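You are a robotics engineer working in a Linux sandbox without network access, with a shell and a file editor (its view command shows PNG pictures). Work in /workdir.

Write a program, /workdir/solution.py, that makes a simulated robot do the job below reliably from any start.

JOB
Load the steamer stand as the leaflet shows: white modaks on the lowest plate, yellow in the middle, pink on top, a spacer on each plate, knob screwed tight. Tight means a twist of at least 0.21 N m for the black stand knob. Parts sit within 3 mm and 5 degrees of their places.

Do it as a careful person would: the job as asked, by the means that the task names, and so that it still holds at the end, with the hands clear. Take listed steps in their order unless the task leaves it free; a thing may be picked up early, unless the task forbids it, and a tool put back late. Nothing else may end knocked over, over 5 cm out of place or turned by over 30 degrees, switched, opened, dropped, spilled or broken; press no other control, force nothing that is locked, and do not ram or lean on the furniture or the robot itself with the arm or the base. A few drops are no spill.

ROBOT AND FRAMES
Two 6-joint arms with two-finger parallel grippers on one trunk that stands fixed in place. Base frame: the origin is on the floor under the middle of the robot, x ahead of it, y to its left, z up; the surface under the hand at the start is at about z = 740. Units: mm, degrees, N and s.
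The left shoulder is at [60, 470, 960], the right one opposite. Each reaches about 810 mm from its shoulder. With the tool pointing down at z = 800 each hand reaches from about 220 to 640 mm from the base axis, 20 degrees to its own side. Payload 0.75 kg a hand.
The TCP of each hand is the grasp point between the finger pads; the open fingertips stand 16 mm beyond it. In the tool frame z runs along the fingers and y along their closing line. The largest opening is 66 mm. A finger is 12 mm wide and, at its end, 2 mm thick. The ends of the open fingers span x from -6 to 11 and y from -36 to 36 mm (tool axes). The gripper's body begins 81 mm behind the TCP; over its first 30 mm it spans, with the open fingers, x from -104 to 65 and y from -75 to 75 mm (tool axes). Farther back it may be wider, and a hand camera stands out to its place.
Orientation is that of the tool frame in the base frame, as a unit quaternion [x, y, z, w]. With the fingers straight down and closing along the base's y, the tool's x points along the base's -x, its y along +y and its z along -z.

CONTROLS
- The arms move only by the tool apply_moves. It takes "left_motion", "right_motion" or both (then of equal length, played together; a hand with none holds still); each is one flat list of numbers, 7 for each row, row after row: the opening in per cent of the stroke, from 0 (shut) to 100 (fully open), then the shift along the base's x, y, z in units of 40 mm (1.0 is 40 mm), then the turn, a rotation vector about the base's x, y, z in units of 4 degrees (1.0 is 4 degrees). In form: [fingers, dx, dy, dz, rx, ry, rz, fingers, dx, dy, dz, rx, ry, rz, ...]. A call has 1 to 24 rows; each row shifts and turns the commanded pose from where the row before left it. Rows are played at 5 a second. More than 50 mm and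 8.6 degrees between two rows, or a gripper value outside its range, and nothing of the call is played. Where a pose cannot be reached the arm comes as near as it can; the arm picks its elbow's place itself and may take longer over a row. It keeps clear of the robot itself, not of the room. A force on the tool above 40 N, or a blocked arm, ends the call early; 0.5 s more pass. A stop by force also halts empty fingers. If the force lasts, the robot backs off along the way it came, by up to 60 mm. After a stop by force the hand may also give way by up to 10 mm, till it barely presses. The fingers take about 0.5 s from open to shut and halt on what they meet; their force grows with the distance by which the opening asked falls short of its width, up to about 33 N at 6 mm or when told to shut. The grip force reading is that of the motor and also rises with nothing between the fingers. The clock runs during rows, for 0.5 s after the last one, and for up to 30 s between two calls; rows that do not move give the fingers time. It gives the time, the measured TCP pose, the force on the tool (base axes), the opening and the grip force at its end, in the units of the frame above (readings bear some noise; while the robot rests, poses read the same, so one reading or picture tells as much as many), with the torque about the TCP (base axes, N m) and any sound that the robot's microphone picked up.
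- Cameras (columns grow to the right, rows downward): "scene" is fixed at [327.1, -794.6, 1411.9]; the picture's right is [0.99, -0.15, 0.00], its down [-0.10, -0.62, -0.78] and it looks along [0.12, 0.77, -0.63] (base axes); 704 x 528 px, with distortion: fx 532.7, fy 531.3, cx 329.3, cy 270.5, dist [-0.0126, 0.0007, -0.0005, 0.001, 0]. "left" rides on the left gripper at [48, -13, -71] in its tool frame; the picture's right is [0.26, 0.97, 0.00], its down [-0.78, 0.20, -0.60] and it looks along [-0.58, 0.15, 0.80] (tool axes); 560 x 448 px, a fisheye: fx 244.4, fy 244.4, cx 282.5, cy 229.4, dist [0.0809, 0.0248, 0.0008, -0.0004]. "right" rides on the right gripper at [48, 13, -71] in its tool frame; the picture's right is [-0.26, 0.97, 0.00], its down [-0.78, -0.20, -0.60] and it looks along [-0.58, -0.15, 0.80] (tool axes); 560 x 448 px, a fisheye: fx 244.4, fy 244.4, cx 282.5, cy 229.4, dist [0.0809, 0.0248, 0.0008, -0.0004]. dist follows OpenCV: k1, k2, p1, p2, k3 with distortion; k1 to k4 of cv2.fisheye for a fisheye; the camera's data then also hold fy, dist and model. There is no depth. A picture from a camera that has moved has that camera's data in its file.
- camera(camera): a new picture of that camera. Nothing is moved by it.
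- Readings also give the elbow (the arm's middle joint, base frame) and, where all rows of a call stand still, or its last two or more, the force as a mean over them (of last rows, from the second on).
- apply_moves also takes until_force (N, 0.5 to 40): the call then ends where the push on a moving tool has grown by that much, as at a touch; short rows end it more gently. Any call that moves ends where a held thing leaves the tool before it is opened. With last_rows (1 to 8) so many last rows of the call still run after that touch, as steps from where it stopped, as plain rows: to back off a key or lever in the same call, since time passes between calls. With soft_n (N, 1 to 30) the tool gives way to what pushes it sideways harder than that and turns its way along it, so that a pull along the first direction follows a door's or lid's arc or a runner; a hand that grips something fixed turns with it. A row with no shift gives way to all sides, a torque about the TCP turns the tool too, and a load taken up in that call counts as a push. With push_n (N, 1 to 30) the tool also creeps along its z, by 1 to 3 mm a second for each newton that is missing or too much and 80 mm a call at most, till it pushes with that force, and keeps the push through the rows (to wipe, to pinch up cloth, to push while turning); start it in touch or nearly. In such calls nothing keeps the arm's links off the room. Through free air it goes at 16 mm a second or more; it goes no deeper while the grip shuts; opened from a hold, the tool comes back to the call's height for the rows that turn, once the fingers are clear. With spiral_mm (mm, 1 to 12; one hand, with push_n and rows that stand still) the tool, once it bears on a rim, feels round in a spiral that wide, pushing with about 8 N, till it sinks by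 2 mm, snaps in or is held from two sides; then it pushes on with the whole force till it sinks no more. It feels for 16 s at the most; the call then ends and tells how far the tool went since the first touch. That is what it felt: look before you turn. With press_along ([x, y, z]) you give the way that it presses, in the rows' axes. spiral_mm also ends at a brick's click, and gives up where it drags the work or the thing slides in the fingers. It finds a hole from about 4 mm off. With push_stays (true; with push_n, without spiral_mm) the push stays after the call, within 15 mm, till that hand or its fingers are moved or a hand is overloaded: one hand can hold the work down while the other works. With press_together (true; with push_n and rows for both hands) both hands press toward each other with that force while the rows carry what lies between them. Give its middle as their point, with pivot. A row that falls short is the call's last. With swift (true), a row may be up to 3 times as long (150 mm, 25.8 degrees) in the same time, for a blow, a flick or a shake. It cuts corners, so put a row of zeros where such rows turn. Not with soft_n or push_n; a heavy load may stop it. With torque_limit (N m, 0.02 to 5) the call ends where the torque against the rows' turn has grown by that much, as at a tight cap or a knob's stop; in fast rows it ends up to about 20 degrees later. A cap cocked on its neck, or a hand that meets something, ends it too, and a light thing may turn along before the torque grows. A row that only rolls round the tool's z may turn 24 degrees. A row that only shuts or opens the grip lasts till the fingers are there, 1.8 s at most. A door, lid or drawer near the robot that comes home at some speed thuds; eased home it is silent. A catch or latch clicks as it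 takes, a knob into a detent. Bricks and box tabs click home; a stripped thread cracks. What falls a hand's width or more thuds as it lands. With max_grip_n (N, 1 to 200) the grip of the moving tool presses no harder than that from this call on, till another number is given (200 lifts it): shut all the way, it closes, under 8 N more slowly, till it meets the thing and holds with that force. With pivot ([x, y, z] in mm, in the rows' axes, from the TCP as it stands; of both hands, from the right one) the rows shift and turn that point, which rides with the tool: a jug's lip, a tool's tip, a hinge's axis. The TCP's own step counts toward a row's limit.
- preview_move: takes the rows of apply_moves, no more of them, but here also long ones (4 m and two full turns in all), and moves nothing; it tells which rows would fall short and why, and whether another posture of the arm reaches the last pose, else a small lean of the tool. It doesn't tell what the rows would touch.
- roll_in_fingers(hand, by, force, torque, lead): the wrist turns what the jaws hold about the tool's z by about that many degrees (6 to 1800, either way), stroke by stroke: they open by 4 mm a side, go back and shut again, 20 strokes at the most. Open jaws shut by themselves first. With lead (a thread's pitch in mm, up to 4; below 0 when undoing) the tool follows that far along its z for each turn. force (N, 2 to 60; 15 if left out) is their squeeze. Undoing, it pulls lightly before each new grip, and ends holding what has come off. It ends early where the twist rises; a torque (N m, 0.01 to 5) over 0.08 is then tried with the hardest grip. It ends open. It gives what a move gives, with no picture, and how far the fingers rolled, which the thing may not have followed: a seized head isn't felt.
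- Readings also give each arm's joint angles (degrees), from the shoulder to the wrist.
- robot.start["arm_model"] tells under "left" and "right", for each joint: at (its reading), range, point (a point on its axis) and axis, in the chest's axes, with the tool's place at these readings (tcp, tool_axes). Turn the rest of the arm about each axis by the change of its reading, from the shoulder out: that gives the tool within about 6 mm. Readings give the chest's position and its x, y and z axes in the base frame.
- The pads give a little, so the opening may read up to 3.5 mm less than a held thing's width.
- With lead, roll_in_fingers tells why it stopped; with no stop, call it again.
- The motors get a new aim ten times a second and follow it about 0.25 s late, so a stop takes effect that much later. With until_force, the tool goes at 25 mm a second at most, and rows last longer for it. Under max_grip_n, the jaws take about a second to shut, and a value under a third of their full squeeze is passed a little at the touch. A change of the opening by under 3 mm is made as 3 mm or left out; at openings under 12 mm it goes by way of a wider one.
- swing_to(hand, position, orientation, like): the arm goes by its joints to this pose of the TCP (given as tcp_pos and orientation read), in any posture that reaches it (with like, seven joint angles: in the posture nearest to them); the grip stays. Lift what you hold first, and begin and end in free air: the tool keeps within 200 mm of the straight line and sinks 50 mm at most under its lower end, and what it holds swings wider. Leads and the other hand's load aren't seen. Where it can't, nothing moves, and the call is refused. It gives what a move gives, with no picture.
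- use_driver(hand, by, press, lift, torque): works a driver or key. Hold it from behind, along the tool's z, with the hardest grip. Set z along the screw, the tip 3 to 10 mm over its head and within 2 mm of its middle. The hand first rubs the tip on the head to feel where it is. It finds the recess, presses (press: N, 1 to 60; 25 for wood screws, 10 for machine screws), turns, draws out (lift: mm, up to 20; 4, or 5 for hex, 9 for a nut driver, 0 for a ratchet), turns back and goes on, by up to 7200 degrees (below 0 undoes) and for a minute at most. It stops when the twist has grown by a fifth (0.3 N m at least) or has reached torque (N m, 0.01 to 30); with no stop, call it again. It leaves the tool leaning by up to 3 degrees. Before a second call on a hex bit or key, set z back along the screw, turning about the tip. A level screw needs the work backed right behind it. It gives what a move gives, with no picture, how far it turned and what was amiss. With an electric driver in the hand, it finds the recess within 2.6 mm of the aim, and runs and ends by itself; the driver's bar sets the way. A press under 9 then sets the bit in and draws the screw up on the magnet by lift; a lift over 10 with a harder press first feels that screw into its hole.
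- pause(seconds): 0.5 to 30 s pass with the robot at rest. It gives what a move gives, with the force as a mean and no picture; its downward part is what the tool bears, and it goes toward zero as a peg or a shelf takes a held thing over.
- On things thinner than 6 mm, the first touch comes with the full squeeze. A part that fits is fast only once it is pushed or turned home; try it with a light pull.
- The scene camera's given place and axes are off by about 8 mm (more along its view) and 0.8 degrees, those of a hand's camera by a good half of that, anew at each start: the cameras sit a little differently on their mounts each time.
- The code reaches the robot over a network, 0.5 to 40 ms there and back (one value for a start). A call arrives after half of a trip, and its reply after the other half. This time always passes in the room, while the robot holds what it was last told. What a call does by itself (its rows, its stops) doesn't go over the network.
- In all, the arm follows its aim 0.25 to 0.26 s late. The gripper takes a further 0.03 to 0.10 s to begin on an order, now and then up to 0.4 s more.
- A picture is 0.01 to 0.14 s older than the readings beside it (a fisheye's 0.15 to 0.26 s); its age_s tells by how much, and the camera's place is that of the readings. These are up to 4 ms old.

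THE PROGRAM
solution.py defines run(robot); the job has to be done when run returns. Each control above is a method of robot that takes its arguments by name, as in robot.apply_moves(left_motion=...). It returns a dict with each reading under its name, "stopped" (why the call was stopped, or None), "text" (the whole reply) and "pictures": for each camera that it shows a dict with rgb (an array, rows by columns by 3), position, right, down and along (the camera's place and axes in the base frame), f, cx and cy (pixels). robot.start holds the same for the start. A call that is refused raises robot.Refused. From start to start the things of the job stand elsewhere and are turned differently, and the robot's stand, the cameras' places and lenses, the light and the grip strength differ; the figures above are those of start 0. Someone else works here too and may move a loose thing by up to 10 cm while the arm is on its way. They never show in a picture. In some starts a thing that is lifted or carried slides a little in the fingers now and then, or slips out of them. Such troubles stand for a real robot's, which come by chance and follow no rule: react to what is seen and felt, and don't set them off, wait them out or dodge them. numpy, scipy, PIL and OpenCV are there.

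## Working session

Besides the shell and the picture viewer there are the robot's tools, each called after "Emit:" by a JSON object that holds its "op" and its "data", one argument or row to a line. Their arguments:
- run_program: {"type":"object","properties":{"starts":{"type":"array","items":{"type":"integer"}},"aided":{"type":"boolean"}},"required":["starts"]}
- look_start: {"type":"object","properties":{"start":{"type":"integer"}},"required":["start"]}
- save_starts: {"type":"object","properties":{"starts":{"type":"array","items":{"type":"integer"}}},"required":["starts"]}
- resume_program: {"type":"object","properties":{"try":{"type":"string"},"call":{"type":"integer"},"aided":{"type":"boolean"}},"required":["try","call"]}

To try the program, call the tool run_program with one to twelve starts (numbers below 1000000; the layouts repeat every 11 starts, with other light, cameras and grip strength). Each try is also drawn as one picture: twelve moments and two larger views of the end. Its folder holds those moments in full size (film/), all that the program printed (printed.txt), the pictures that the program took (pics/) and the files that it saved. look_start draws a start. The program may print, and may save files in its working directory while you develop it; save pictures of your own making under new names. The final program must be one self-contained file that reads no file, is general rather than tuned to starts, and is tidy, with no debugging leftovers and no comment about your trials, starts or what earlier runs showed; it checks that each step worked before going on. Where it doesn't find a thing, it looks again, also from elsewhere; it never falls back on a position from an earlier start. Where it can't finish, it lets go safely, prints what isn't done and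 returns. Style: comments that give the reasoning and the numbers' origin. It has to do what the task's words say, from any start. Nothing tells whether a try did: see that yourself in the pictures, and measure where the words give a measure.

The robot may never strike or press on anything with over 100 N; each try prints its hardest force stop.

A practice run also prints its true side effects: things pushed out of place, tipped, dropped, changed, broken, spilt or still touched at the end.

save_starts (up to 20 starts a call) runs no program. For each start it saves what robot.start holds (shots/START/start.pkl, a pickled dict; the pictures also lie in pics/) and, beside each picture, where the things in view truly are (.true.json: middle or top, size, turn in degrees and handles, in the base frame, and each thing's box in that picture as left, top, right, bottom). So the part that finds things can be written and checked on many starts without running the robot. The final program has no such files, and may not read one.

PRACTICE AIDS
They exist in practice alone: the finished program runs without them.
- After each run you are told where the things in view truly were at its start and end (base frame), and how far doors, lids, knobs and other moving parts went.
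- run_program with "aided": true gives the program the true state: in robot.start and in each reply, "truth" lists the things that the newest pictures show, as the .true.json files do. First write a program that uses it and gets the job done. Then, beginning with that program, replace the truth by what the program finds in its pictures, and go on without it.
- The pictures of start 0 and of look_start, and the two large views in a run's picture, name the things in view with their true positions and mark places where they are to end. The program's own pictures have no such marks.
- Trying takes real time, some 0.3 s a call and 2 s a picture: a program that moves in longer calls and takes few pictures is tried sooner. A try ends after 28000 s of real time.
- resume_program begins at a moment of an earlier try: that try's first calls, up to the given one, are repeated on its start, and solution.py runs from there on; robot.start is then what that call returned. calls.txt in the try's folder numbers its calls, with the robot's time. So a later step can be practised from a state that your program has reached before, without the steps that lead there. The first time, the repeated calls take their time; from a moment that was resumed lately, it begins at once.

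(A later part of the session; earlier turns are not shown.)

View /workdir/runs/033_start52/film.png

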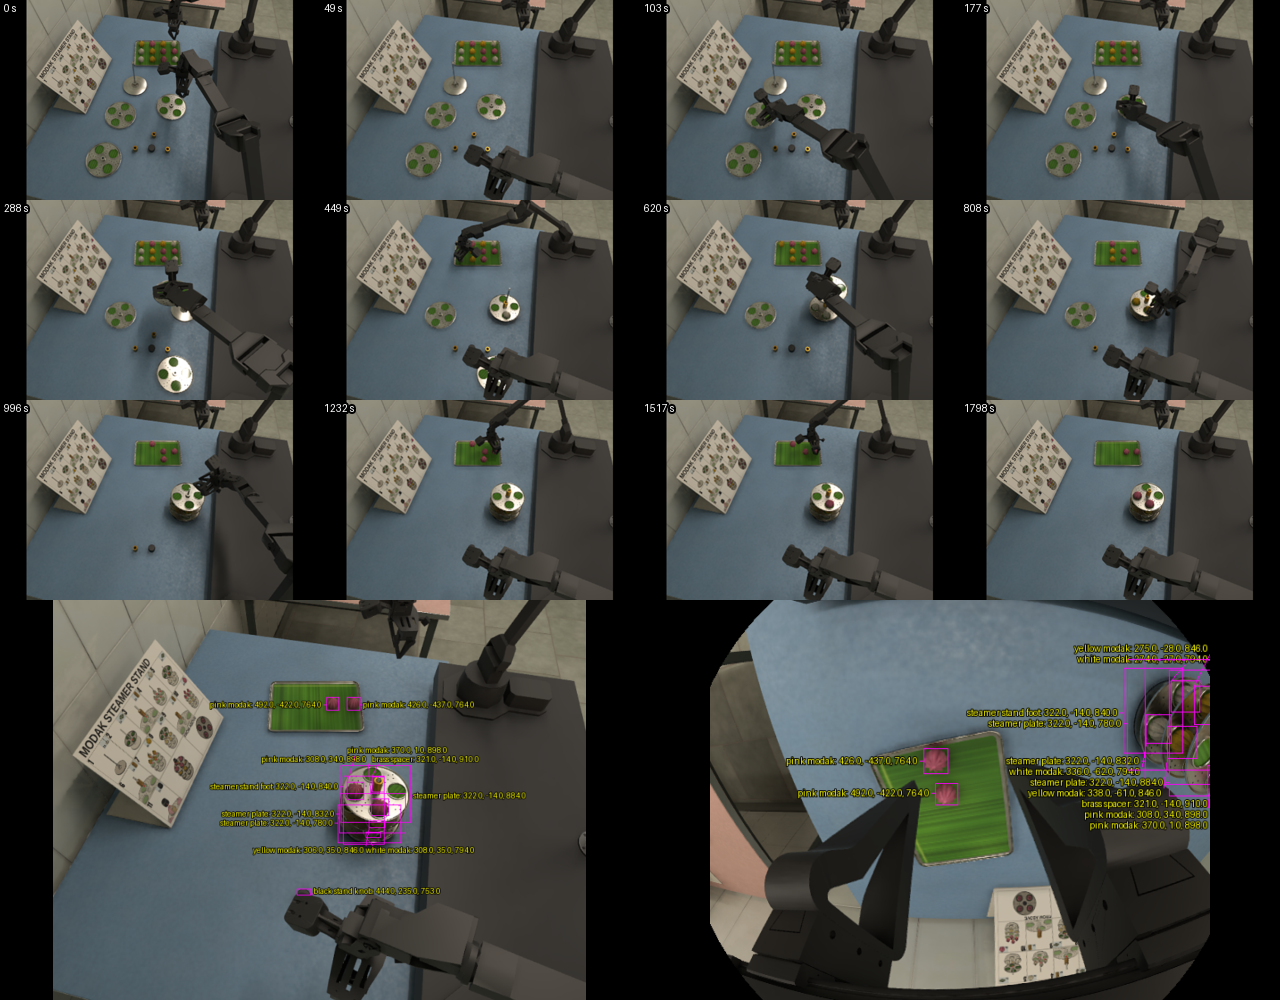

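```bash
cd /workdir && cat src/c_view.py
```

```text
# ------------------------------------------------------------------ pictures

def blur(image, sigma):
    return cv2.GaussianBlur(image, (0, 0), sigma)


def ramp(x, nought, one):
    return np.clip((x - nought) / (one - nought), 0, 1)


def tints(rgb):
    """log(R/G) and log(B/G), which light and shade leave alone."""
    return (np.log((rgb[..., k] + 4) / (rgb[..., 1] + 4)) for k in (0, 2))


def white_balance(rgb):
    """The gains that rid a camera of its colour cast, from a picture of the blue table."""
    red, blue = tints(blur(rgb.astype(np.float32), 1.5))
    table = (blue - red > .1) & (rgb[..., 2] > 60)
    if table.mean() < .02:
        return np.ones(3)
    return np.exp([-.17 - np.median(red[table]), 0, .11 - np.median(blue[table])])


def sample(image, uv):
    return map_coordinates(image, [uv[..., 1], uv[..., 0]], order=1, mode='nearest')


def pixels(image, uv):
    """Like sample, for a grid of places and any number of channels."""
    return cv2.remap(image, uv.astype(np.float32), None, cv2.INTER_LINEAR, borderMode=cv2.BORDER_REPLICATE)


def peak_offset(before, peak, after):
    """Where between three samples the parabola through them has its top."""
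    return np.clip(.5 * (before - after) / np.minimum(before - 2 * peak + after, -1e-9), -.5, .5)


class View:
    """A fisheye picture of a hand camera, with the joint readings at which it was taken."""

    def __init__(self, picture, build, q, opening):
        self.build, self.q, self.opening = build, q, opening
        self.rgb = (picture['rgb'] * build.balance).astype(np.float32)
        self.gray = self.rgb.mean(2)
        self.focal = np.array([picture['f'], picture['fy']])
        self.centre = np.array([picture['cx'], picture['cy']])
        self.dist = np.array(picture['dist'])
        self.place()

    def place(self):
        self.p, self.R = self.build.camera(self.q)[:2]

    def colours(self):
        """For each colour a map from 0 to 1. They go by the tints, which are for the table -.17 and
        .11, leaf -.4 and -1, white and steel 0 and -.12, yellow .25 and -1.4, pink .65 and .2, brass
        .15 and -.8."""
        rgb = blur(self.rgb, .7)
        red, blue = tints(rgb)
        table = ramp(blue - red, 0, .2) * ramp(rgb[..., 2], 30, 50)
        light = rgb.max(2) / float(np.median(np.r_[rgb[..., 2][table > .9], np.full(3000, 140)]))
        brass = ramp(red, -.2, .03) * ramp(blue, -.2, -.55)
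        return {'table': table,
                'leaf': ramp(red, -.1, -.3) * ramp(blue, -.25, -.7),
                'white': (ramp(red, -.3, -.06) * ramp(red, .45, .2) * ramp(red - blue, -.15, .08)
                          * ramp(blue, -.85, -.5) * ramp(light, .4, .6)),
                'yellow': ramp(red, -.25, .15) * ramp(blue, -.4, -1),
                'pink': ramp(red, .1, .5) * ramp(blue, -.7, -.3),
                'brass': brass,
                'black': ramp(light, .85, .5) * ramp(blue, -.55, -.25) * (1 - table * ramp(light, .3, .55))}

    def ground(self, kind):
        """What a loose part stands on: the table, or for a modak the tray's leaf as well."""
        return self.colours['table'] + (kind in MODAKS) * self.colours['leaf']

    def project(self, X):
        X = (X - self.p) @ self.R
        r = np.hypot(X[..., 0], X[..., 1]) + 1e-9
        angle = np.arctan2(r, X[..., 2])
        radius = angle * np.polyval([*self.dist[::-1], 1], np.minimum(angle, 1.6) ** 2)
        return X[..., :2] * (radius / r)[..., None] * self.focal + self.centre

    def edge(self, points, along, out):
        """Pixels of points on an edge, and the edge's normals in the picture on the side of out."""
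        uv = self.project(points)
        normal = unit((self.project(points + .1 * along) - uv)[:, ::-1] * [1, -1])
        return uv, normal * np.sign(((self.project(points + .1 * out) - uv) * normal).sum(1))[:, None]

    def shows(self, points):
        """Whether points lie in the lens's circle and are not behind a finger."""
        uv, (p, R), eye = self.project(points), self.build.tool(self.q), self.build.lens()[0]
        rays = (points - p) @ R - eye
        steps = np.minimum(np.arange(16, 125, 2.), norm(rays)[..., None] - 2)
        x, y, z = np.moveaxis(eye + unit(rays)[..., None, :] * steps[..., None], -1, 0)
        y, back = np.abs(y) - self.opening / 2, 16 - z
        wedge = (back > -1) & (y < 4 + .42 * back) & (x > -3.5 - .35 * back) & (x < 10 + .17 * back)
        knuckle = (y < 28) & (np.hypot(x - 11.5, back - 70) < 17.5)
        hidden = ((wedge | knuckle) & (y > .1 * back - .7) | (back > 95) & (x < 22)).any(-1)
        return (~hidden & np.all((uv > 4) & (uv < np.array(self.gray.shape[::-1]) - 5), -1)
                & (norm((uv - self.centre) / self.focal) < 1.12))

    def warp(self, image, points):
        return cv2.remap(image, self.project(points).astype(np.float32), None, cv2.INTER_LINEAR)

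    def plan(self, image, xs, ys, z):
        """The image as seen from straight above, if all in it lay at height z."""
        return self.warp(image, np.stack([*np.meshgrid(xs, ys), np.full((len(ys), len(xs)), z)], -1))


def find_edges(cue, uv, outward, reach):
    """Looks along each normal for the steepest fall of the cue, or in a colour picture for the
    steepest change; gives the places and the falls."""
    s = np.arange(-reach - 1.5, reach + 1.6, .5)
    profile = pixels(cue, uv[:, None] + outward[:, None] * s[:, None])
    fall = profile[:, :-4] - profile[:, 4:]
    fall = norm(fall) if fall.ndim == 3 else fall
    i, k = np.arange(len(uv)), 1 + (fall[:, 1:-1] * (1 - .3 * (s[3:-3] / reach) ** 2)).argmax(1)
    offset = s[k + 2] + .5 * peak_offset(fall[i, k - 1], fall[i, k], fall[i, k + 1])
    is_peak = (fall[i, k] >= fall[i, k - 1]) & (fall[i, k] >= fall[i, k + 1])
    return uv + outward * offset[:, None], fall[i, k] * is_peak


def peaks(score, least, width):
    """Row and column of each local top of a map, the highest first."""
    found = np.argwhere((score > least) & (score == cv2.dilate(score, np.ones((width, width)))))
    return found[np.argsort(-score[tuple(found.T)])]


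class Fit:
    """A thing's pose as one view shows it, kept in the camera's frame. good tells which of the
    matches agree with it."""

    def __init__(self, view, p, R, covariance, good):
        self.view, self.good, self.doubt = view, good, 1.
        self.local_p, self.local_R = (p - view.p) @ view.R, view.R.T @ R
        axes = np.kron(np.eye(2), view.R)
        self.covariance = axes.T @ covariance @ axes

    def pose(self):
        self.view.place()
        return self.view.p + self.view.R @ self.local_p, self.view.R @ self.local_R

    def in_tool(self):
        lens_p, lens_R = self.view.build.lens()
        return lens_p + lens_R @ self.local_p, lens_R @ self.local_R

    def scatter(self):
        """The pose's covariance in the room's axes."""
        axes = np.kron(np.eye(2), self.view.R)
        return axes @ self.covariance @ axes.T


def spread(*deviations, axes=np.eye(3)):
    """The covariance of a pose: mm along and degrees about the given axes."""
    axes = np.kron(np.eye(2), axes)
    return axes @ np.diag(np.square(deviations, dtype=float)) @ axes.T


def align(view, p, R, prior, match, reaches, swell=1e-3, shift=0.):
    """Shifts and turns a model till it lies on the picture.

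    match(p, R, reach) gives model points, for each a direction in the picture, the pixel where
    it was found and that pixel's uncertainty. prior is the covariance of the given pose. Blur
    may swell or shrink a whole outline by about swell pixels; that is fitted too, lest it pass
    for a change of distance. The search begins at the given pose plus shift.
    """
    p0, R0, prior, grown = p, R, np.linalg.inv(block_diag(prior, swell ** 2)), 0.
    p = p + shift
    for reach in reaches:
        points, direction, found, sigma = match(p, R, reach)
        if len(points) < 8:
            return None
        for _ in range(3):
            arms = points @ R.T
            uv = view.project(p + arms)
            slope = np.column_stack([((view.project(p + arms + .01 * e) - uv) * direction).sum(1) / .01
                                     for e in np.eye(3)])
            J = np.column_stack([slope, np.cross(arms, slope) * DEG, np.ones(len(uv))]) / sigma[:, None]
            gap = ((found - uv) * direction).sum(1) - grown
            weight = 1 / (1 + (gap / np.maximum(1.5 * sigma, reach / 3)) ** 2)
            information = J.T @ (J * weight[:, None]) + prior
            step = np.linalg.solve(information, J.T @ (weight * gap / sigma)
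                                   + prior @ np.r_[p0 - p, rotvec(R0 @ R.T), -grown])
            p, R, grown = p + step[:3], turn(step[3:6]) @ R, grown + step[6]
    return Fit(view, p, R, np.linalg.inv(information)[:6, :6], np.abs(gap) < 2 * sigma)


# ------------------------------------------------------------------- fingers
# Three edges of the finger on the +y side, with the jaws shut, as triangulated from pictures at
# several openings: first point, last point and a direction that leads into the finger.

FINGER_EDGES = np.array([[[8.6, 3.9, 13], [13.5, 13.6, -10], [-1, 0, 0]],
                         [[-2.9, .7, 13], [-11, 3, -10], [.3, 1, 0]],
                         [[0, .45, 16], [6, .45, 16], [0, 1, -.5]]])


def fit_fingers(views):
    """The tool's pose in its own camera. In the mean of several pictures the dark fingers stand
    out against a room that averages to grey."""
    view, gray = views[-1], blur(np.mean([view.gray for view in views], 0), .5)
    share = np.linspace(0, 1, 14)[:, None, None]
    first, last, inward = FINGER_EDGES.transpose(1, 0, 2)
    points, along, inward = (np.vstack([part, part * [1, -1, 1]]) for part in (
        (first + share * (last - first) + [0, view.opening / 2, 0]).reshape(-1, 3),
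        np.tile(unit(last - first), (len(share), 1)), np.tile(inward, (len(share), 1))))

    def match(p, R, reach):
        uv, outward = view.edge(points @ R.T + p, along @ R.T, -inward @ R.T)
        found, fall = find_edges(-gray, uv, outward, reach)
        ok = fall > 12
        return points[ok], outward[ok], found[ok], np.full(ok.sum(), .4)

    view.place()
    p, R = view.build.tool(view.q)
    outward = view.edge(points @ R.T + p, along @ R.T, -inward @ R.T)[1]
    shifts = np.array(list(itertools.product(np.arange(-14, 14.1, 1.75), repeat=3)))
    uv = view.project(points @ R.T + p + shifts[:, None])
    contrast = np.minimum(sample(gray, uv + 3 * outward) - sample(gray, uv - 3 * outward), 50).mean(1)
    fit = align(view, p + shifts[contrast.argmax()], R, spread(8, 8, 8, .5, .5, .5), match, (5, 3, 2, 1.5))
    return fit if fit and fit.good.sum() > .6 * len(points) else None


# --------------------------------------------------------------------- parts
# Every part is round about its own z, with its origin in the middle of its underside. Outlines
# are (radius, height) pairs, measured in close pictures; steps are the columns that cover it.

class Kind:
    def __init__(self, name, colour, outline, steps, floor=TABLE, rough=.15):
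        self.name, self.colour, self.steps, self.floor, self.rough = name, colour, steps, floor, rough
        self.radius, self.height = np.max(outline, 0)
        self.middle = UP * self.height / 2
        self.cloud = np.vstack([ring(r, z, 48) for r, z in outline])
        self.underside = np.vstack([ring(r, 0, int(r / 2) + 1) for r in np.arange(self.radius, 0, -12)])


ROD_RADIUS, ROD_TOP, BOSS_TOP, TRAY_FLOOR = 4., TABLE + 200, TABLE + 30, TABLE + 5
MODAK_OUTLINE = [(12.5, 0), (15, 2), (17, 5), (18.4, 9), (18.8, 14), (18.2, 19), (16.5, 23.5), (1.2, 40)]
MODAKS = [Kind(colour + ' modak', colour, MODAK_OUTLINE, [(20, 23), (13, 32), (6, 40)], TRAY_FLOOR, .4)
          for colour in ('white', 'yellow', 'pink')]
PLATE = Kind('plate', 'leaf', [(81, 0), (81, 7), (10.5, 20)], [(81, 8), (11, 20)])
SPACER = Kind('spacer', 'brass', [(11, 0), (11, 32)], [(11, 32)])
KNOB = Kind('knob', 'black', [(16, 0), (16.4, 2), (16.4, 21), (16, 23.9), (14, 26)], [(17, 26)])
STAND = Kind('stand', 'white', [(69.5, 7.5)], [(70, 15), (18, 30), (ROD_RADIUS, 200)])
KINDS = [PLATE, STAND, SPACER, KNOB, *MODAKS]

# That outline is a modak's mean one. Eleven ridges stand out of it, here at every 2 mm of height.
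RIDGE_HEIGHTS = np.arange(3, 39, 2.)
RIDGE_RADII = np.array([18.2, 19.4, 19.9, 20.1, 20.2, 20.2, 20.1, 19.8, 19.2, 18.3, 17.1, 15.5, 13.6, 11.3, 8.9,
                        6.6, 4.9, 3.4])
RIDGES = np.array([ring(r, z, 11) for r, z in zip(RIDGE_RADII, RIDGE_HEIGHTS)])

# A plate's x runs through one of its four leaf-lined cups; between them lie rows of steam holes.
PLATE_FACE, CUP_RADIUS, CUP_RIM = 4., 21.9, 3.2
CUPS = ring(50., PLATE_FACE, 4)
HOLES = np.array([r * toward(45 + 90 * k + side) + PLATE_FACE * UP for k in range(4)
                  for r, side in ((28, 0), (40, 0), (52, 0), (72, 0), (64, 6.875), (64, -6.875))])


def silhouette(view, kind, p, R, n=64):
    """Points round a part's outline (its own frame), their pixels and outward normals. In a flat
    view the top of a spacer or knob is a glaring sliver; the near rim of its side then shows best."""
    cloud, eye = kind.cloud, (view.p - p) @ R
    near_rim = kind in (SPACER, KNOB) and eye[2] - kind.height < .25 * norm(eye[:2])
    if near_rim:
        cloud = cloud[norm(cloud[:, :2]) > kind.radius - 1]
    rays = cloud - eye
    ahead = unit(rays.mean(0))
    flat = rays @ np.linalg.svd(ahead[None])[2][1:].T / (rays @ ahead)[:, None]
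    loop = cv2.convexHull(flat.astype(np.float32), returnPoints=False)[:, 0]
    loop = np.r_[loop, loop[0]]
    length = np.r_[0, np.cumsum(norm(np.diff(flat[loop], axis=0)))]
    if near_rim:
        back = unit(at_height(eye, 0))
        cloud = cloud - 2 * np.outer(np.minimum(cloud @ back, 0) * (cloud[:, 2] > kind.middle[2]), back)
    points, onward = (np.column_stack([np.interp((np.arange(n) + shift) / n * length[-1], length, c)
                                       for c in cloud[loop].T]) for shift in (.5, .7))
    return points, *view.edge(points @ R.T + p, (onward - points) @ R.T, (points - kind.middle) @ R.T)


def trial_shifts(prior, reach, pitch):
    """A grid in the plane in which a thing's place is least known."""
    t = np.linspace(-reach, reach, 2 * int(reach / pitch) + 1)
    return np.array(list(itertools.product(t, t))) @ np.linalg.eigh(prior[:3, :3])[1][:, 1:].T


def rate(fit, kind):
    """Notes on a fit: seen, how much of the outline is in view; free, how much of that has bare
    ground outside; fill, how much inside has the right colour. The shade under the robot's base
    leaves no colours to judge by."""
    view, (p, R) = fit.view, fit.pose()
    points, uv, outward = silhouette(view, kind, p, R)
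    outer = points @ R.T + p
    inner = np.vstack([kind.middle + (points - kind.middle) * k for k in (.4, .8)]) @ R.T + p
    step = 2.5 + 2 * view.focal[0] / norm(p - view.p)

    def mean(image, uv, points):
        return np.average(sample(image, uv), weights=view.shows(points) * (points[:, 0] > TRUNK_FRONT) + 1e-6)

    fit.seen = view.shows(outer).mean()
    fit.free = mean(view.ground(kind), uv + outward * step, outer)
    fit.fill = mean(view.colours[kind.colour], view.project(inner), inner)


def fit_solid(view, kind, p, R, prior, reach):
    """Fits a part's outline, which may be reach mm off. It is first tried as a whole all round,
    so that no stray edge catches it. share is how much of it fits."""
    cue, scale = view.colours[kind.colour], view.focal[0] / norm(p + R @ kind.middle - view.p)
    sigma = .45 + kind.rough * scale
    points, _, outward = silhouette(view, kind, p, R)
    shown = view.shows(points @ R.T + p)
    if shown.sum() < 8:
        return None
    shifts = trial_shifts(prior, reach, 1.2 / max(scale, 1))
    uv, step = view.project(points[shown] @ R.T + p + shifts[:, None]), outward[shown] * (1 + sigma)
    inside, outside = (pixels(view.rgb, uv + way * step) for way in (-1, 1))
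    own, beyond = (pixels(cue, uv + 1.5 * way * step) for way in (-1, 1))
    contrast = np.minimum(norm(np.log((inside + 10) / (outside + 10))) / .5, 1)
    score = (own * contrast + (own - beyond) / 2).mean(1) - .05 * (norm(shifts) / reach) ** 2

    def match(p, R, reach):
        points, uv, outward = silhouette(view, kind, p, R)
        found, fall = find_edges(view.rgb, uv, outward, reach)
        ok = view.shows(points @ R.T + p) & (fall > 12) & (sample(cue, found - (2.5 + scale) * outward) > .4)
        return points[ok], outward[ok], found[ok], np.full(ok.sum(), sigma)

    fit = align(view, p, R, prior, match, np.array([2.5, 2, 1.5, 1]) + sigma, .3 + sigma / 2, shifts[score.argmax()])
    if fit:
        rate(fit, kind)
        fit.share = fit.good.sum() / max(fit.seen * len(points), 1)
    return fit


def fit_modak(view, kind, p, R, prior, reach, squeeze):
    """Fits a modak's ridges in a close view, to about 0.2 mm. They are first tried at all turns
    and places within reach mm. squeeze is the matrix by which the fingers deform it."""
    scale, shade = view.focal[0] / norm(p + kind.middle - view.p), np.log(blur(view.rgb, .6) + 10)
    points, along = RIDGES.reshape(-1, 3), unit(np.gradient(RIDGES, axis=0)).reshape(-1, 3)

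    def ridges(p, R):
        # A ridge shows where the ray to the camera misses the body, whose pleats are a fifth deep.
        A = squeeze @ R
        rays = unit(np.linalg.solve(A, view.p - p) - points)[:, None] * np.arange(1.5, 36, 1.5)[:, None]
        x, y, z = np.moveaxis(points[:, None] + rays, -1, 0)
        body = np.interp(z, RIDGE_HEIGHTS, RIDGE_RADII, 0, 0) * (1 - .2 * np.abs(np.sin(5.5 * np.arctan2(y, x))))
        ok = (np.hypot(x, y) > body).all(1) & view.shows(points @ A.T + p)
        return points[ok] @ A.T @ R, *view.edge(points[ok] @ A.T + p, along[ok] @ A.T, UP + np.cross(UP, points[ok]))

    shifts, trials = trial_shifts(prior, reach, .6), []
    for turned in (R @ rz(360 / 11 * k / 12) for k in range(12)):
        shown, _, normal = ridges(p, turned)
        if len(shown) < 25:
            return None
        uv, step = view.project(shown @ turned.T + p + shifts[:, None]), normal * max(1, scale / 2)
        contrast = np.sqrt(np.minimum(norm(pixels(shade, uv + step) - pixels(shade, uv - step)), .5))
        own = np.maximum(*(pixels(view.colours[kind.colour], uv + 1.5 * way * step) for way in (-1, 1)))
        score = (contrast * (.5 + own / 2)).mean(1)
        trials.append((score.max(), turned, shifts[score.argmax()]))
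    _, turned, shift = max(trials, key=lambda trial: trial[0])

    def match(p, R, reach):
        shown, uv, normal = ridges(p, R)
        found, fall = find_edges(shade, uv, normal, reach)
        ok = fall > .04
        return shown[ok], normal[ok], found[ok], np.hypot(.25 + .08 * scale, .04 / fall[ok])

    fit = align(view, p, turned, prior, match, (2.5, 2, 1.5, 1.5), shift=shift)
    if fit:
        rate(fit, kind)
        fit.share = fit.good.sum() / max(len(ridges(*fit.pose())[0]), 1)
    return fit


def spots(view, kind, around, radius, pitch=2.5):
    """Places where a patch of the part's colour and size stands free."""
    size, z = kind.radius + kind.height / 5, kind.floor + kind.height / 2
    t = np.arange(-int(size / pitch) - 5, int(size / pitch) + 6) * pitch
    r = np.hypot(t, t[:, None])
    disc, rim = r < .9 * kind.radius, (r > size + 2) & (r < size + 12)
    xs, ys = (np.arange(c - radius - t[-1], c + radius + t[-1], pitch) for c in around[:2])
    score = cv2.filter2D(view.plan(view.colours[kind.colour], xs, ys, z), -1,
                         (disc / disc.sum() - rim / rim.sum()).astype(np.float32))
    places = [np.array([xs[i], ys[j], kind.floor]) for j, i in peaks(score, .4, len(t) // 2)]
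    return [p for p in places if norm(p[:2] - around[:2]) < radius and view.shows(p + kind.middle)]


def plate_candidates(view, around, radius, heights, pitch=4.):
    """Places where four green spots stand round a bare middle: the fourth harmonic of the green
    on a ring finds them at any turn, and its phase is that turn."""
    X, Y = np.meshgrid(*[np.arange(-92, 93, pitch)] * 2)
    r, a = np.hypot(X, Y), np.arctan2(Y, X)
    cups = norm(np.stack([X, Y], -1)[:, :, None] - CUPS[:, :2]).min(-1) < CUP_RADIUS
    band, bare = (r > 30) & (r < 70), (r < 24) | (r > 78) & (r < 92)
    wave = band * np.exp(4j * a) / np.sum(cups * band * np.cos(4 * a))
    xs, ys = (np.arange(c - radius - 92, c + radius + 93, pitch) for c in around[:2])
    found, best = [], []
    for z in heights:
        plan = view.plan(view.colours['leaf'], xs, ys, z + PLATE_FACE + CUP_RIM)
        real, imaginary, stray = (cv2.filter2D(plan, -1, kernel.astype(np.float32))
                                  for kernel in (wave.real, wave.imag, bare / bare.sum()))
        score = np.hypot(real, imaginary) - 2 * stray
        found += [(score[j, i], np.array([xs[i], ys[j], z]), rz(bearing([real[j, i], imaginary[j, i]]) / 4))
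                  for j, i in peaks(score, .4, 21)]
    for _, p, R in sorted(found, key=lambda item: -item[0]):
        if norm(p[:2] - around[:2]) < radius and all(
                norm(unit(p - view.p) - unit(other - view.p)) * norm(p - view.p) > 40 for other, _ in best):
            best.append((p, R))
    return best


def open_holes(view, p, R):
    """The holes that a view can show: not too flat, and not behind the hub or a cup's ring."""
    rays = unit((view.p - p) @ R - HOLES)
    way = HOLES + rays / np.maximum(rays[:, 2:], .01) * np.arange(1., 17)[:, None, None]
    ring_gap, hub_gap = norm(way[:3, :, None, :2] - CUPS[:, :2]).min((0, 2)), norm(way[..., :2]).min(0)
    return HOLES[(rays[:, 2] > .15) & (ring_gap > CUP_RADIUS + 2) & (hub_gap > 11) & view.shows(HOLES @ R.T + p)]


def find_holes(view, p, R, reach):
    """Each hole is sought in a patch of the plate's own plane, where it is a dark 3 mm spot from
    any side, up to reach pixels or half as many mm off. Gives the holes found, their pixels and
    the uncertainty of these."""
    t = np.arange(-7, 7.1, .5)
    patch = np.stack([*np.meshgrid(t, t), np.zeros((len(t), len(t)))], -1)
    holes = open_holes(view, p, R)
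    if not len(holes):
        return []
    uv = view.project((holes[:, None, None] + patch) @ R.T + p)
    gray = cv2.remap(view.gray, uv.reshape(-1, len(t), 2).astype(np.float32), None,
                     cv2.INTER_CUBIC).reshape(uv.shape[:3])
    fine, wide = (np.exp(-.5 * ((t[:, None] - t) / sigma) ** 2) for sigma in (1., 2.2))
    fine, wide = (G @ gray @ G.T / np.outer(G.sum(1), G.sum(1)) for G in (fine, wide))
    darks, mid, found = (wide - fine) / (wide + 10), len(t) // 2, []
    for hole, dark, shade, at in zip(holes, darks, gray, uv):
        near = (norm(at - at[mid, mid]) < reach + .5) & (norm(patch) < 4) | (norm(patch) < reach / 2)
        j, i = np.unravel_index(np.where(near, dark, -1).argmax(), dark.shape)
        around = shade[np.abs(norm(patch - patch[j, i]) - 3.2) < .3]
        if (dark[j, i] >= max(.012, dark[j - 1:j + 2, i - 1:i + 2].max())
                and around.min() > min(.6 * around.max(), 1.25 * shade[j, i]) > 20):
            shift = .5 * np.array([peak_offset(*dark[j, i - 1:i + 2]), peak_offset(*dark[j - 1:j + 2, i]), 0])
            size = norm(at[mid, mid + 1] - at[mid, mid]) + norm(at[mid + 1, mid] - at[mid, mid])
            found.append((hole, view.project(R @ (hole + patch[j, i] + shift) + p),
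                          np.hypot(.12 + .004 / dark[j, i], .1 * size)))
    return found


def fit_plate(view, p, R, prior, reach=10., by_cups=True):
    """The cups' outlines, which may be reach pixels off, bring the model close; the holes, found
    to 0.2 px, make it exact. holes counts those that fit. In a flat view the steel rings mirror
    the leaves and mislead; from a good guess the holes alone then do better."""
    green, radial = view.colours['leaf'], np.tile(ring(1, 0, 36), (4, 1))
    rims, holes = np.repeat(CUPS, 36, 0) + CUP_RIM * UP + CUP_RADIUS * radial, []

    def match(p, R, reach):
        uv, outward = view.edge(rims @ R.T + p, np.cross(UP, radial) @ R.T, radial @ R.T)
        found, fall = find_edges(green, uv, outward, reach)
        ok = (view.shows(rims @ R.T + p) & (fall > .15) & (sample(green, found - 2 * outward) > .5)
              & (sample(view.gray, found + 2.5 * outward) > 40) & (by_cups or reach < 4))
        holes[:] = find_holes(view, p, R, reach) if reach < 4 or not by_cups else []
        blurred = .4 + .4 * view.focal[0] / norm(rims[ok] @ R.T + p - view.p)
        points = [rims[ok]] + [[hole, hole] for hole, _, _ in holes]
        direction = [outward[ok]] + [np.eye(2)] * len(holes)
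        found = [found[ok]] + [[spot, spot] for _, spot, _ in holes]
        sigma = [blurred * (1 if by_cups and len(holes) < 5 else 5)] + [[s, s] for _, _, s in holes]
        return np.vstack(points), np.vstack(direction), np.vstack(found), np.concatenate(sigma)

    fit = align(view, p, R, prior, match, (reach, max(reach * .6, 4), max(reach * .3, 4), 3.5, 2.5, 2, 1.5))
    if fit:
        fit.holes = fit.good[len(fit.good) - 2 * len(holes):].reshape(-1, 2).all(1).sum()
    return fit


def seek_plate(view, p, R, reach=30):
    """The pose within reach mm and degrees at which a plate's holes lie on the darkest spots.
    This finds a plate again whose cups are covered."""
    t = np.arange(-reach - 75, reach + 75.1, .5)
    gray = view.plan(view.gray, p[0] + t, p[1] + t, p[2] + PLATE_FACE)
    fine, wide = blur(gray, 2), blur(gray, 4.4)
    dark, n, trials = np.clip((wide - fine) / (wide + 10), 0, .03), 4 * reach + 1, []
    for swing in range(-reach, reach + 1):
        score = sum(dark[j:j + n, i:i + n] for i, j in np.rint(2 * (HOLES @ R.T @ rz(-swing) + 75)[:, :2]).astype(int))
        trials.append((score.max(), swing, *np.unravel_index(score.argmax(), score.shape)))
    _, swing, j, i = max(trials)
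    return p + [i / 2 - reach, j / 2 - reach, 0], rz(swing) @ R


def detect(view, kind, radius=400.):
    """Fits of all parts of a kind that stand free within radius of the place under the camera."""
    if kind is PLATE:
        fits = [fit_plate(view, p, R, spread(20, 20, 2, 1, 1, 10))
                for p, R in plate_candidates(view, view.p, radius, [TABLE])]
        return [fit for fit in fits if fit and fit.holes >= 8]
    fits = [fit_solid(view, kind, p, np.eye(3), spread(10, 10, 1, .1, .1, .1), 14)
            for p in spots(view, kind, view.p, radius)]
    # The least seen, share, free and fill. The tray's rim may border on half of a modak.
    least = (.7, .5, .5, .95) if kind in MODAKS else (.6, .27, .7, .9 if kind is STAND else .65)
    return [fit for fit in fits if fit and np.all(np.array([fit.seen, fit.share, fit.free, fit.fill]) > least)]


def sight_post(view, p, radius, low, high, reach=10., pitch=.2):
    """Shifts p sideways, by up to reach mm, to where the axis of an upright cylinder shows; or
    None. The rod's chrome takes any colour, so it is told by two long edges its width apart."""
    across = np.cross(UP, unit(at_height(p - view.p, 0)))
    s, width = np.arange(-reach - radius, reach + radius, pitch), round(2 * radius / pitch)
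    axis = at_height(p, 0) + np.arange(low, high, .7)[:, None] * UP
    rows = axis[view.shows(axis + (radius + 2) * across) & view.shows(axis - (radius + 2) * across)]
    if len(rows) < 8:
        return None
    strip = cv2.GaussianBlur(view.warp(view.rgb, rows[:, None] + s[:, None] * across), (0, 0), 1.2, sigmaY=3)
    edges = np.sqrt(norm(np.gradient(strip, axis=1))).mean(0) ** 2
    score = np.sqrt(edges[:-width] * edges[width:])
    k = 1 + score[1:-1].argmax()
    if score[k] < 1.3 * score[np.abs(np.arange(len(score)) - k) > 1.5 / pitch].max(initial=0):
        return None
    return p + across * (s[k] + radius + pitch * peak_offset(*score[k - 1:k + 2]))
```

```bash
cd /workdir && cat dev/util.py dev/mont.py | head -80; ls runs/033_start52/pics | grep png | awk -F_ '$1>540' | tr '\n' ' '; cat runs/033_start52/pics/776_right.json | head -c 900
```

```text
import pickle, sys, base64, json, time
sys.path.insert(0,'/workdir/dev')
from lib import *
from cam import zoom, dots, save
np.set_printoptions(precision=2, suppress=True, linewidth=200)
def views(run, n):
    start=pickle.load(open(f'/workdir/shots/{n}/start.pkl','rb')); out=[]
    for tag,h,rep,q,op,x in pickle.load(open(f'/workdir/runs/{run}/log.pkl','rb')):
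        if h=='scene': continue
        b=Build(h,start); b.x=x; v=View(rep['pictures'][h],b,q,op); v.tag=tag; t=rep.get('truth',[]); v.truth=t if isinstance(t,list) else sum(t.values(),[]); out.append(v)
    return out
def side(v,p,w=30,lo=-8,hi=48,k=12):
    """picture rectified on the vertical plane through p that faces the camera"""
    d=unit(at_height(p-v.p,0)); e=np.cross(d,UP); s=np.arange(-w*k,w*k+1)/k; z=np.arange(hi*k,lo*k-1,-1)/k
    X=p+s[None,:,None]*e+z[:,None,None]*UP
    im=cv2.remap(v.rgb,v.project(X).astype(np.float32),None,cv2.INTER_CUBIC).clip(0,255).astype(np.uint8)
    for i in range(-w,w+1,5):
        for j in range(0,hi,5): cv2.circle(im,((i+w)*k,(hi-j)*k),1,(255,0,0),-1)
    return im
import glob
def rundir(run): return glob.glob(f'/workdir/runs/{run}*')[0]
@functools.lru_cache(None)
def runlog(run):
    d=rundir(run); L=pickle.load(open(d+'/log.pkl','rb'))
    files=sorted((f for f in glob.glob(d+'/pics/*.png') if 'scene' not in f and '/000_' not in f),key=lambda f:int(f.split('/')[-1].split('_')[0]))
    if L['log'][0]['n']>12: files=files[-len(L['log']):]
    K={k.name:k for k in KINDS}
    return {e['n']:(e,f) for e,f in zip(L['log'],files)},[(f[0],K[f[1]],*f[2:]) for f in L['fits']]
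@functools.lru_cache(6)
def getview(run,n):
    e,f=runlog(run)[0][n]; pic=dict(e['pic'],rgb=cv2.imread(f)[...,::-1].copy())
    b=Build.__new__(Build); b.__dict__.update(e['build']); v=View(pic,b,e['q'],e['opening']); v.tag,v.truth,v.n=e['tag'],e['truth'],e['n']; return v
def overlay(v,kind,p,R,col=(255,0,0),im=None,k=1.5):
    box=(0,0,560,448)
    if im is None: im=zoom(v.rgb.astype(np.uint8),box,k)
    if kind is PLATE: X=np.vstack([HOLES,np.repeat(CUPS,36,0)+CUP_RIM*UP+CUP_RADIUS*np.tile(ring(1,0,36),(4,1))])@R.T+p
    else: X=silhouette(v,kind,p,R)[0]@R.T+p
    dots(im,v.project(X[v.shows(X)]),box,k,col,1.2); return im
def grid(ims,c=2):
    ims=ims+[ims[0]*0]*(-len(ims)%c); save('/workdir/v/m.png',np.vstack([np.hstack(ims[i:i+c]) for i in range(0,len(ims),c)]))
def load_state(path):
    d={}; exec(open(path).read(),d); st=pickle.loads(base64.b64decode(d['STATE'])); K={k.name:k for k in KINDS}; un=lambda t:t and Thing(K[t[0]],t[1],t[2])
    job=Job.__new__(Job); job.whim,job.dice=0.,np.random.default_rng(0); job.loose,job.loaded,job.overviews,job.arms=[un(t) for t in st['loose']],[un(t) for t in st['loaded']],[],[]
    for d in st['arms']:
        a=Arm.__new__(Arm); a.__dict__.update(d); a.build=Build.__new__(Build); a.build.__dict__.update(d['build']); a.held=un(d['held']); job.arms.append(a)
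    job.left,job.right=job.arms; return job
def scenes(run): return [cv2.imread(f)[...,::-1].copy() for f in sorted(glob.glob(rundir(run)+'/pics/*scene.png'),key=lambda f:int(f.split('/')[-1].split('_')[0]))[1:]]
def jsonview(run,name,state,opening):
    d=rundir(run); pic=json.load(open(f'{d}/pics/{name}.json')); pic={k:(np.array(v) if isinstance(v,list) else v) for k,v in pic.items()}; pic['rgb']=cv2.imread(f'{d}/pics/{name}.png')[...,::-1].copy(); pic.setdefault('f',pic.get('fx'))
    job=load_state(f'{d}/state_{state}.py'); side=name.split('_')[1]; b=getattr(job,side).build
    R=picture_axes(pic)@b.lens_R.T; q=ideal_joints(side,pic['position']-R@b.lens_p,R); v=View(pic,b,q,opening); v.job=job; return v
Build.balance=np.ones(3)
import sys
from PIL import Image, ImageDraw
def mont(files, out, cols=2, scale=1.0, crop=None):
    ims=[]
    for f in files:
        im=Image.open(f).convert('RGB')
        if crop: im=im.crop(crop)
        im=im.resize((int(im.width*scale),int(im.height*scale)),Image.BICUBIC)
        ImageDraw.Draw(im).text((3,3),f.split('/')[-1],fill=(255,255,0))
        ims.append(im)
    w=max(i.width for i in ims); h=max(i.height for i in ims)
    rows=(len(ims)+cols-1)//cols
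    M=Image.new('RGB',(w*cols,h*rows))
    for k,im in enumerate(ims): M.paste(im,(k%cols*w,k//cols*h))
    M.save(out)
if __name__=='__main__':
    import argparse
    a=argparse.ArgumentParser(); a.add_argument('out'); a.add_argument('files',nargs='+'); a.add_argument('-c',type=int,default=2); a.add_argument('-s',type=float,default=1); a.add_argument('-r',default=None)
    a=a.parse_args(); mont(a.files,a.out,a.c,a.s,tuple(map(int,a.r.split(','))) if a.r else None)
541_left.png 550_left.png 552_left.png 558_left.png 563_right.png 566_right.png 569_right.png 572_right.png 581_right.png 585_right.png 588_right.png 590_right.png 592_right.png 597_right.png 601_right.png 604_right.png 607_right.png 616_right.png 621_right.png 623_right.png 625_right.png 627_right.png 632_right.png 635_right.png 638_right.png 641_right.png 651_right.png 655_right.png 657_right.png 659_right.png 661_right.png 666_right.png 669_right.png 672_right.png 675_right.png 685_right.png 689_right.png 691_right.png 693_right.png 695_right.png 701_right.png 705_right.png 708_right.png 711_right.png 721_right.png 726_right.png 728_right.png 730_right.png 732_right.png 737_right.png 740_right.png 743_right.png 746_right.png 748_right.png 753_right.png 758_right.png 761_right.png 764_right.png 767_right.png 776_right.png 780_right.png 782_right.png 784_right.png 786_right.png 791_right.png 795_right.png 798_right.png 801_right.png 810_right.png 814_right.png 816_right.png 818_right.png 820_right.png 825_right.png 829_right.png 832_right.png 836_right.png 845_right.png 849_right.png 851_right.png 853_right.png 855_right.png 860_right.png 863_right.png 866_right.png 869_right.png 879_right.png 883_right.png 885_right.png 887_right.png 889_right.png 895_right.png 898_right.png 901_right.png 905_right.png 907_right.png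 913_right.png 921_right.png 923_right.png 925_right.png 927_right.png {"position": [402.0, -420.2, 893.1], "right": [0.5169, 0.856, 0.0042], "down": [0.751, -0.4558, 0.4778], "along": [0.4108, -0.2439, -0.8785], "f": 244.4, "cx": 282.5, "cy": 229.4, "fy": 244.4, "dist": [0.0809, 0.0248, 0.0008, -0.0004], "model": "fisheye", "age_s": 0.202}
```

```bash
cd /workdir/runs/033_start52/pics && python3 /workdir/dev/mont.py /workdir/v/m.png -c 4 -s .6 552_left.png 558_left.png 563_right.png 566_right.png 569_right.png 572_right.png 581_right.png 607_right.png 711_right.png 737_right.png 740_right.png 743_right.png 746_right.png 748_right.png 767_right.png 776_right.png
```

```text
(no output)
```

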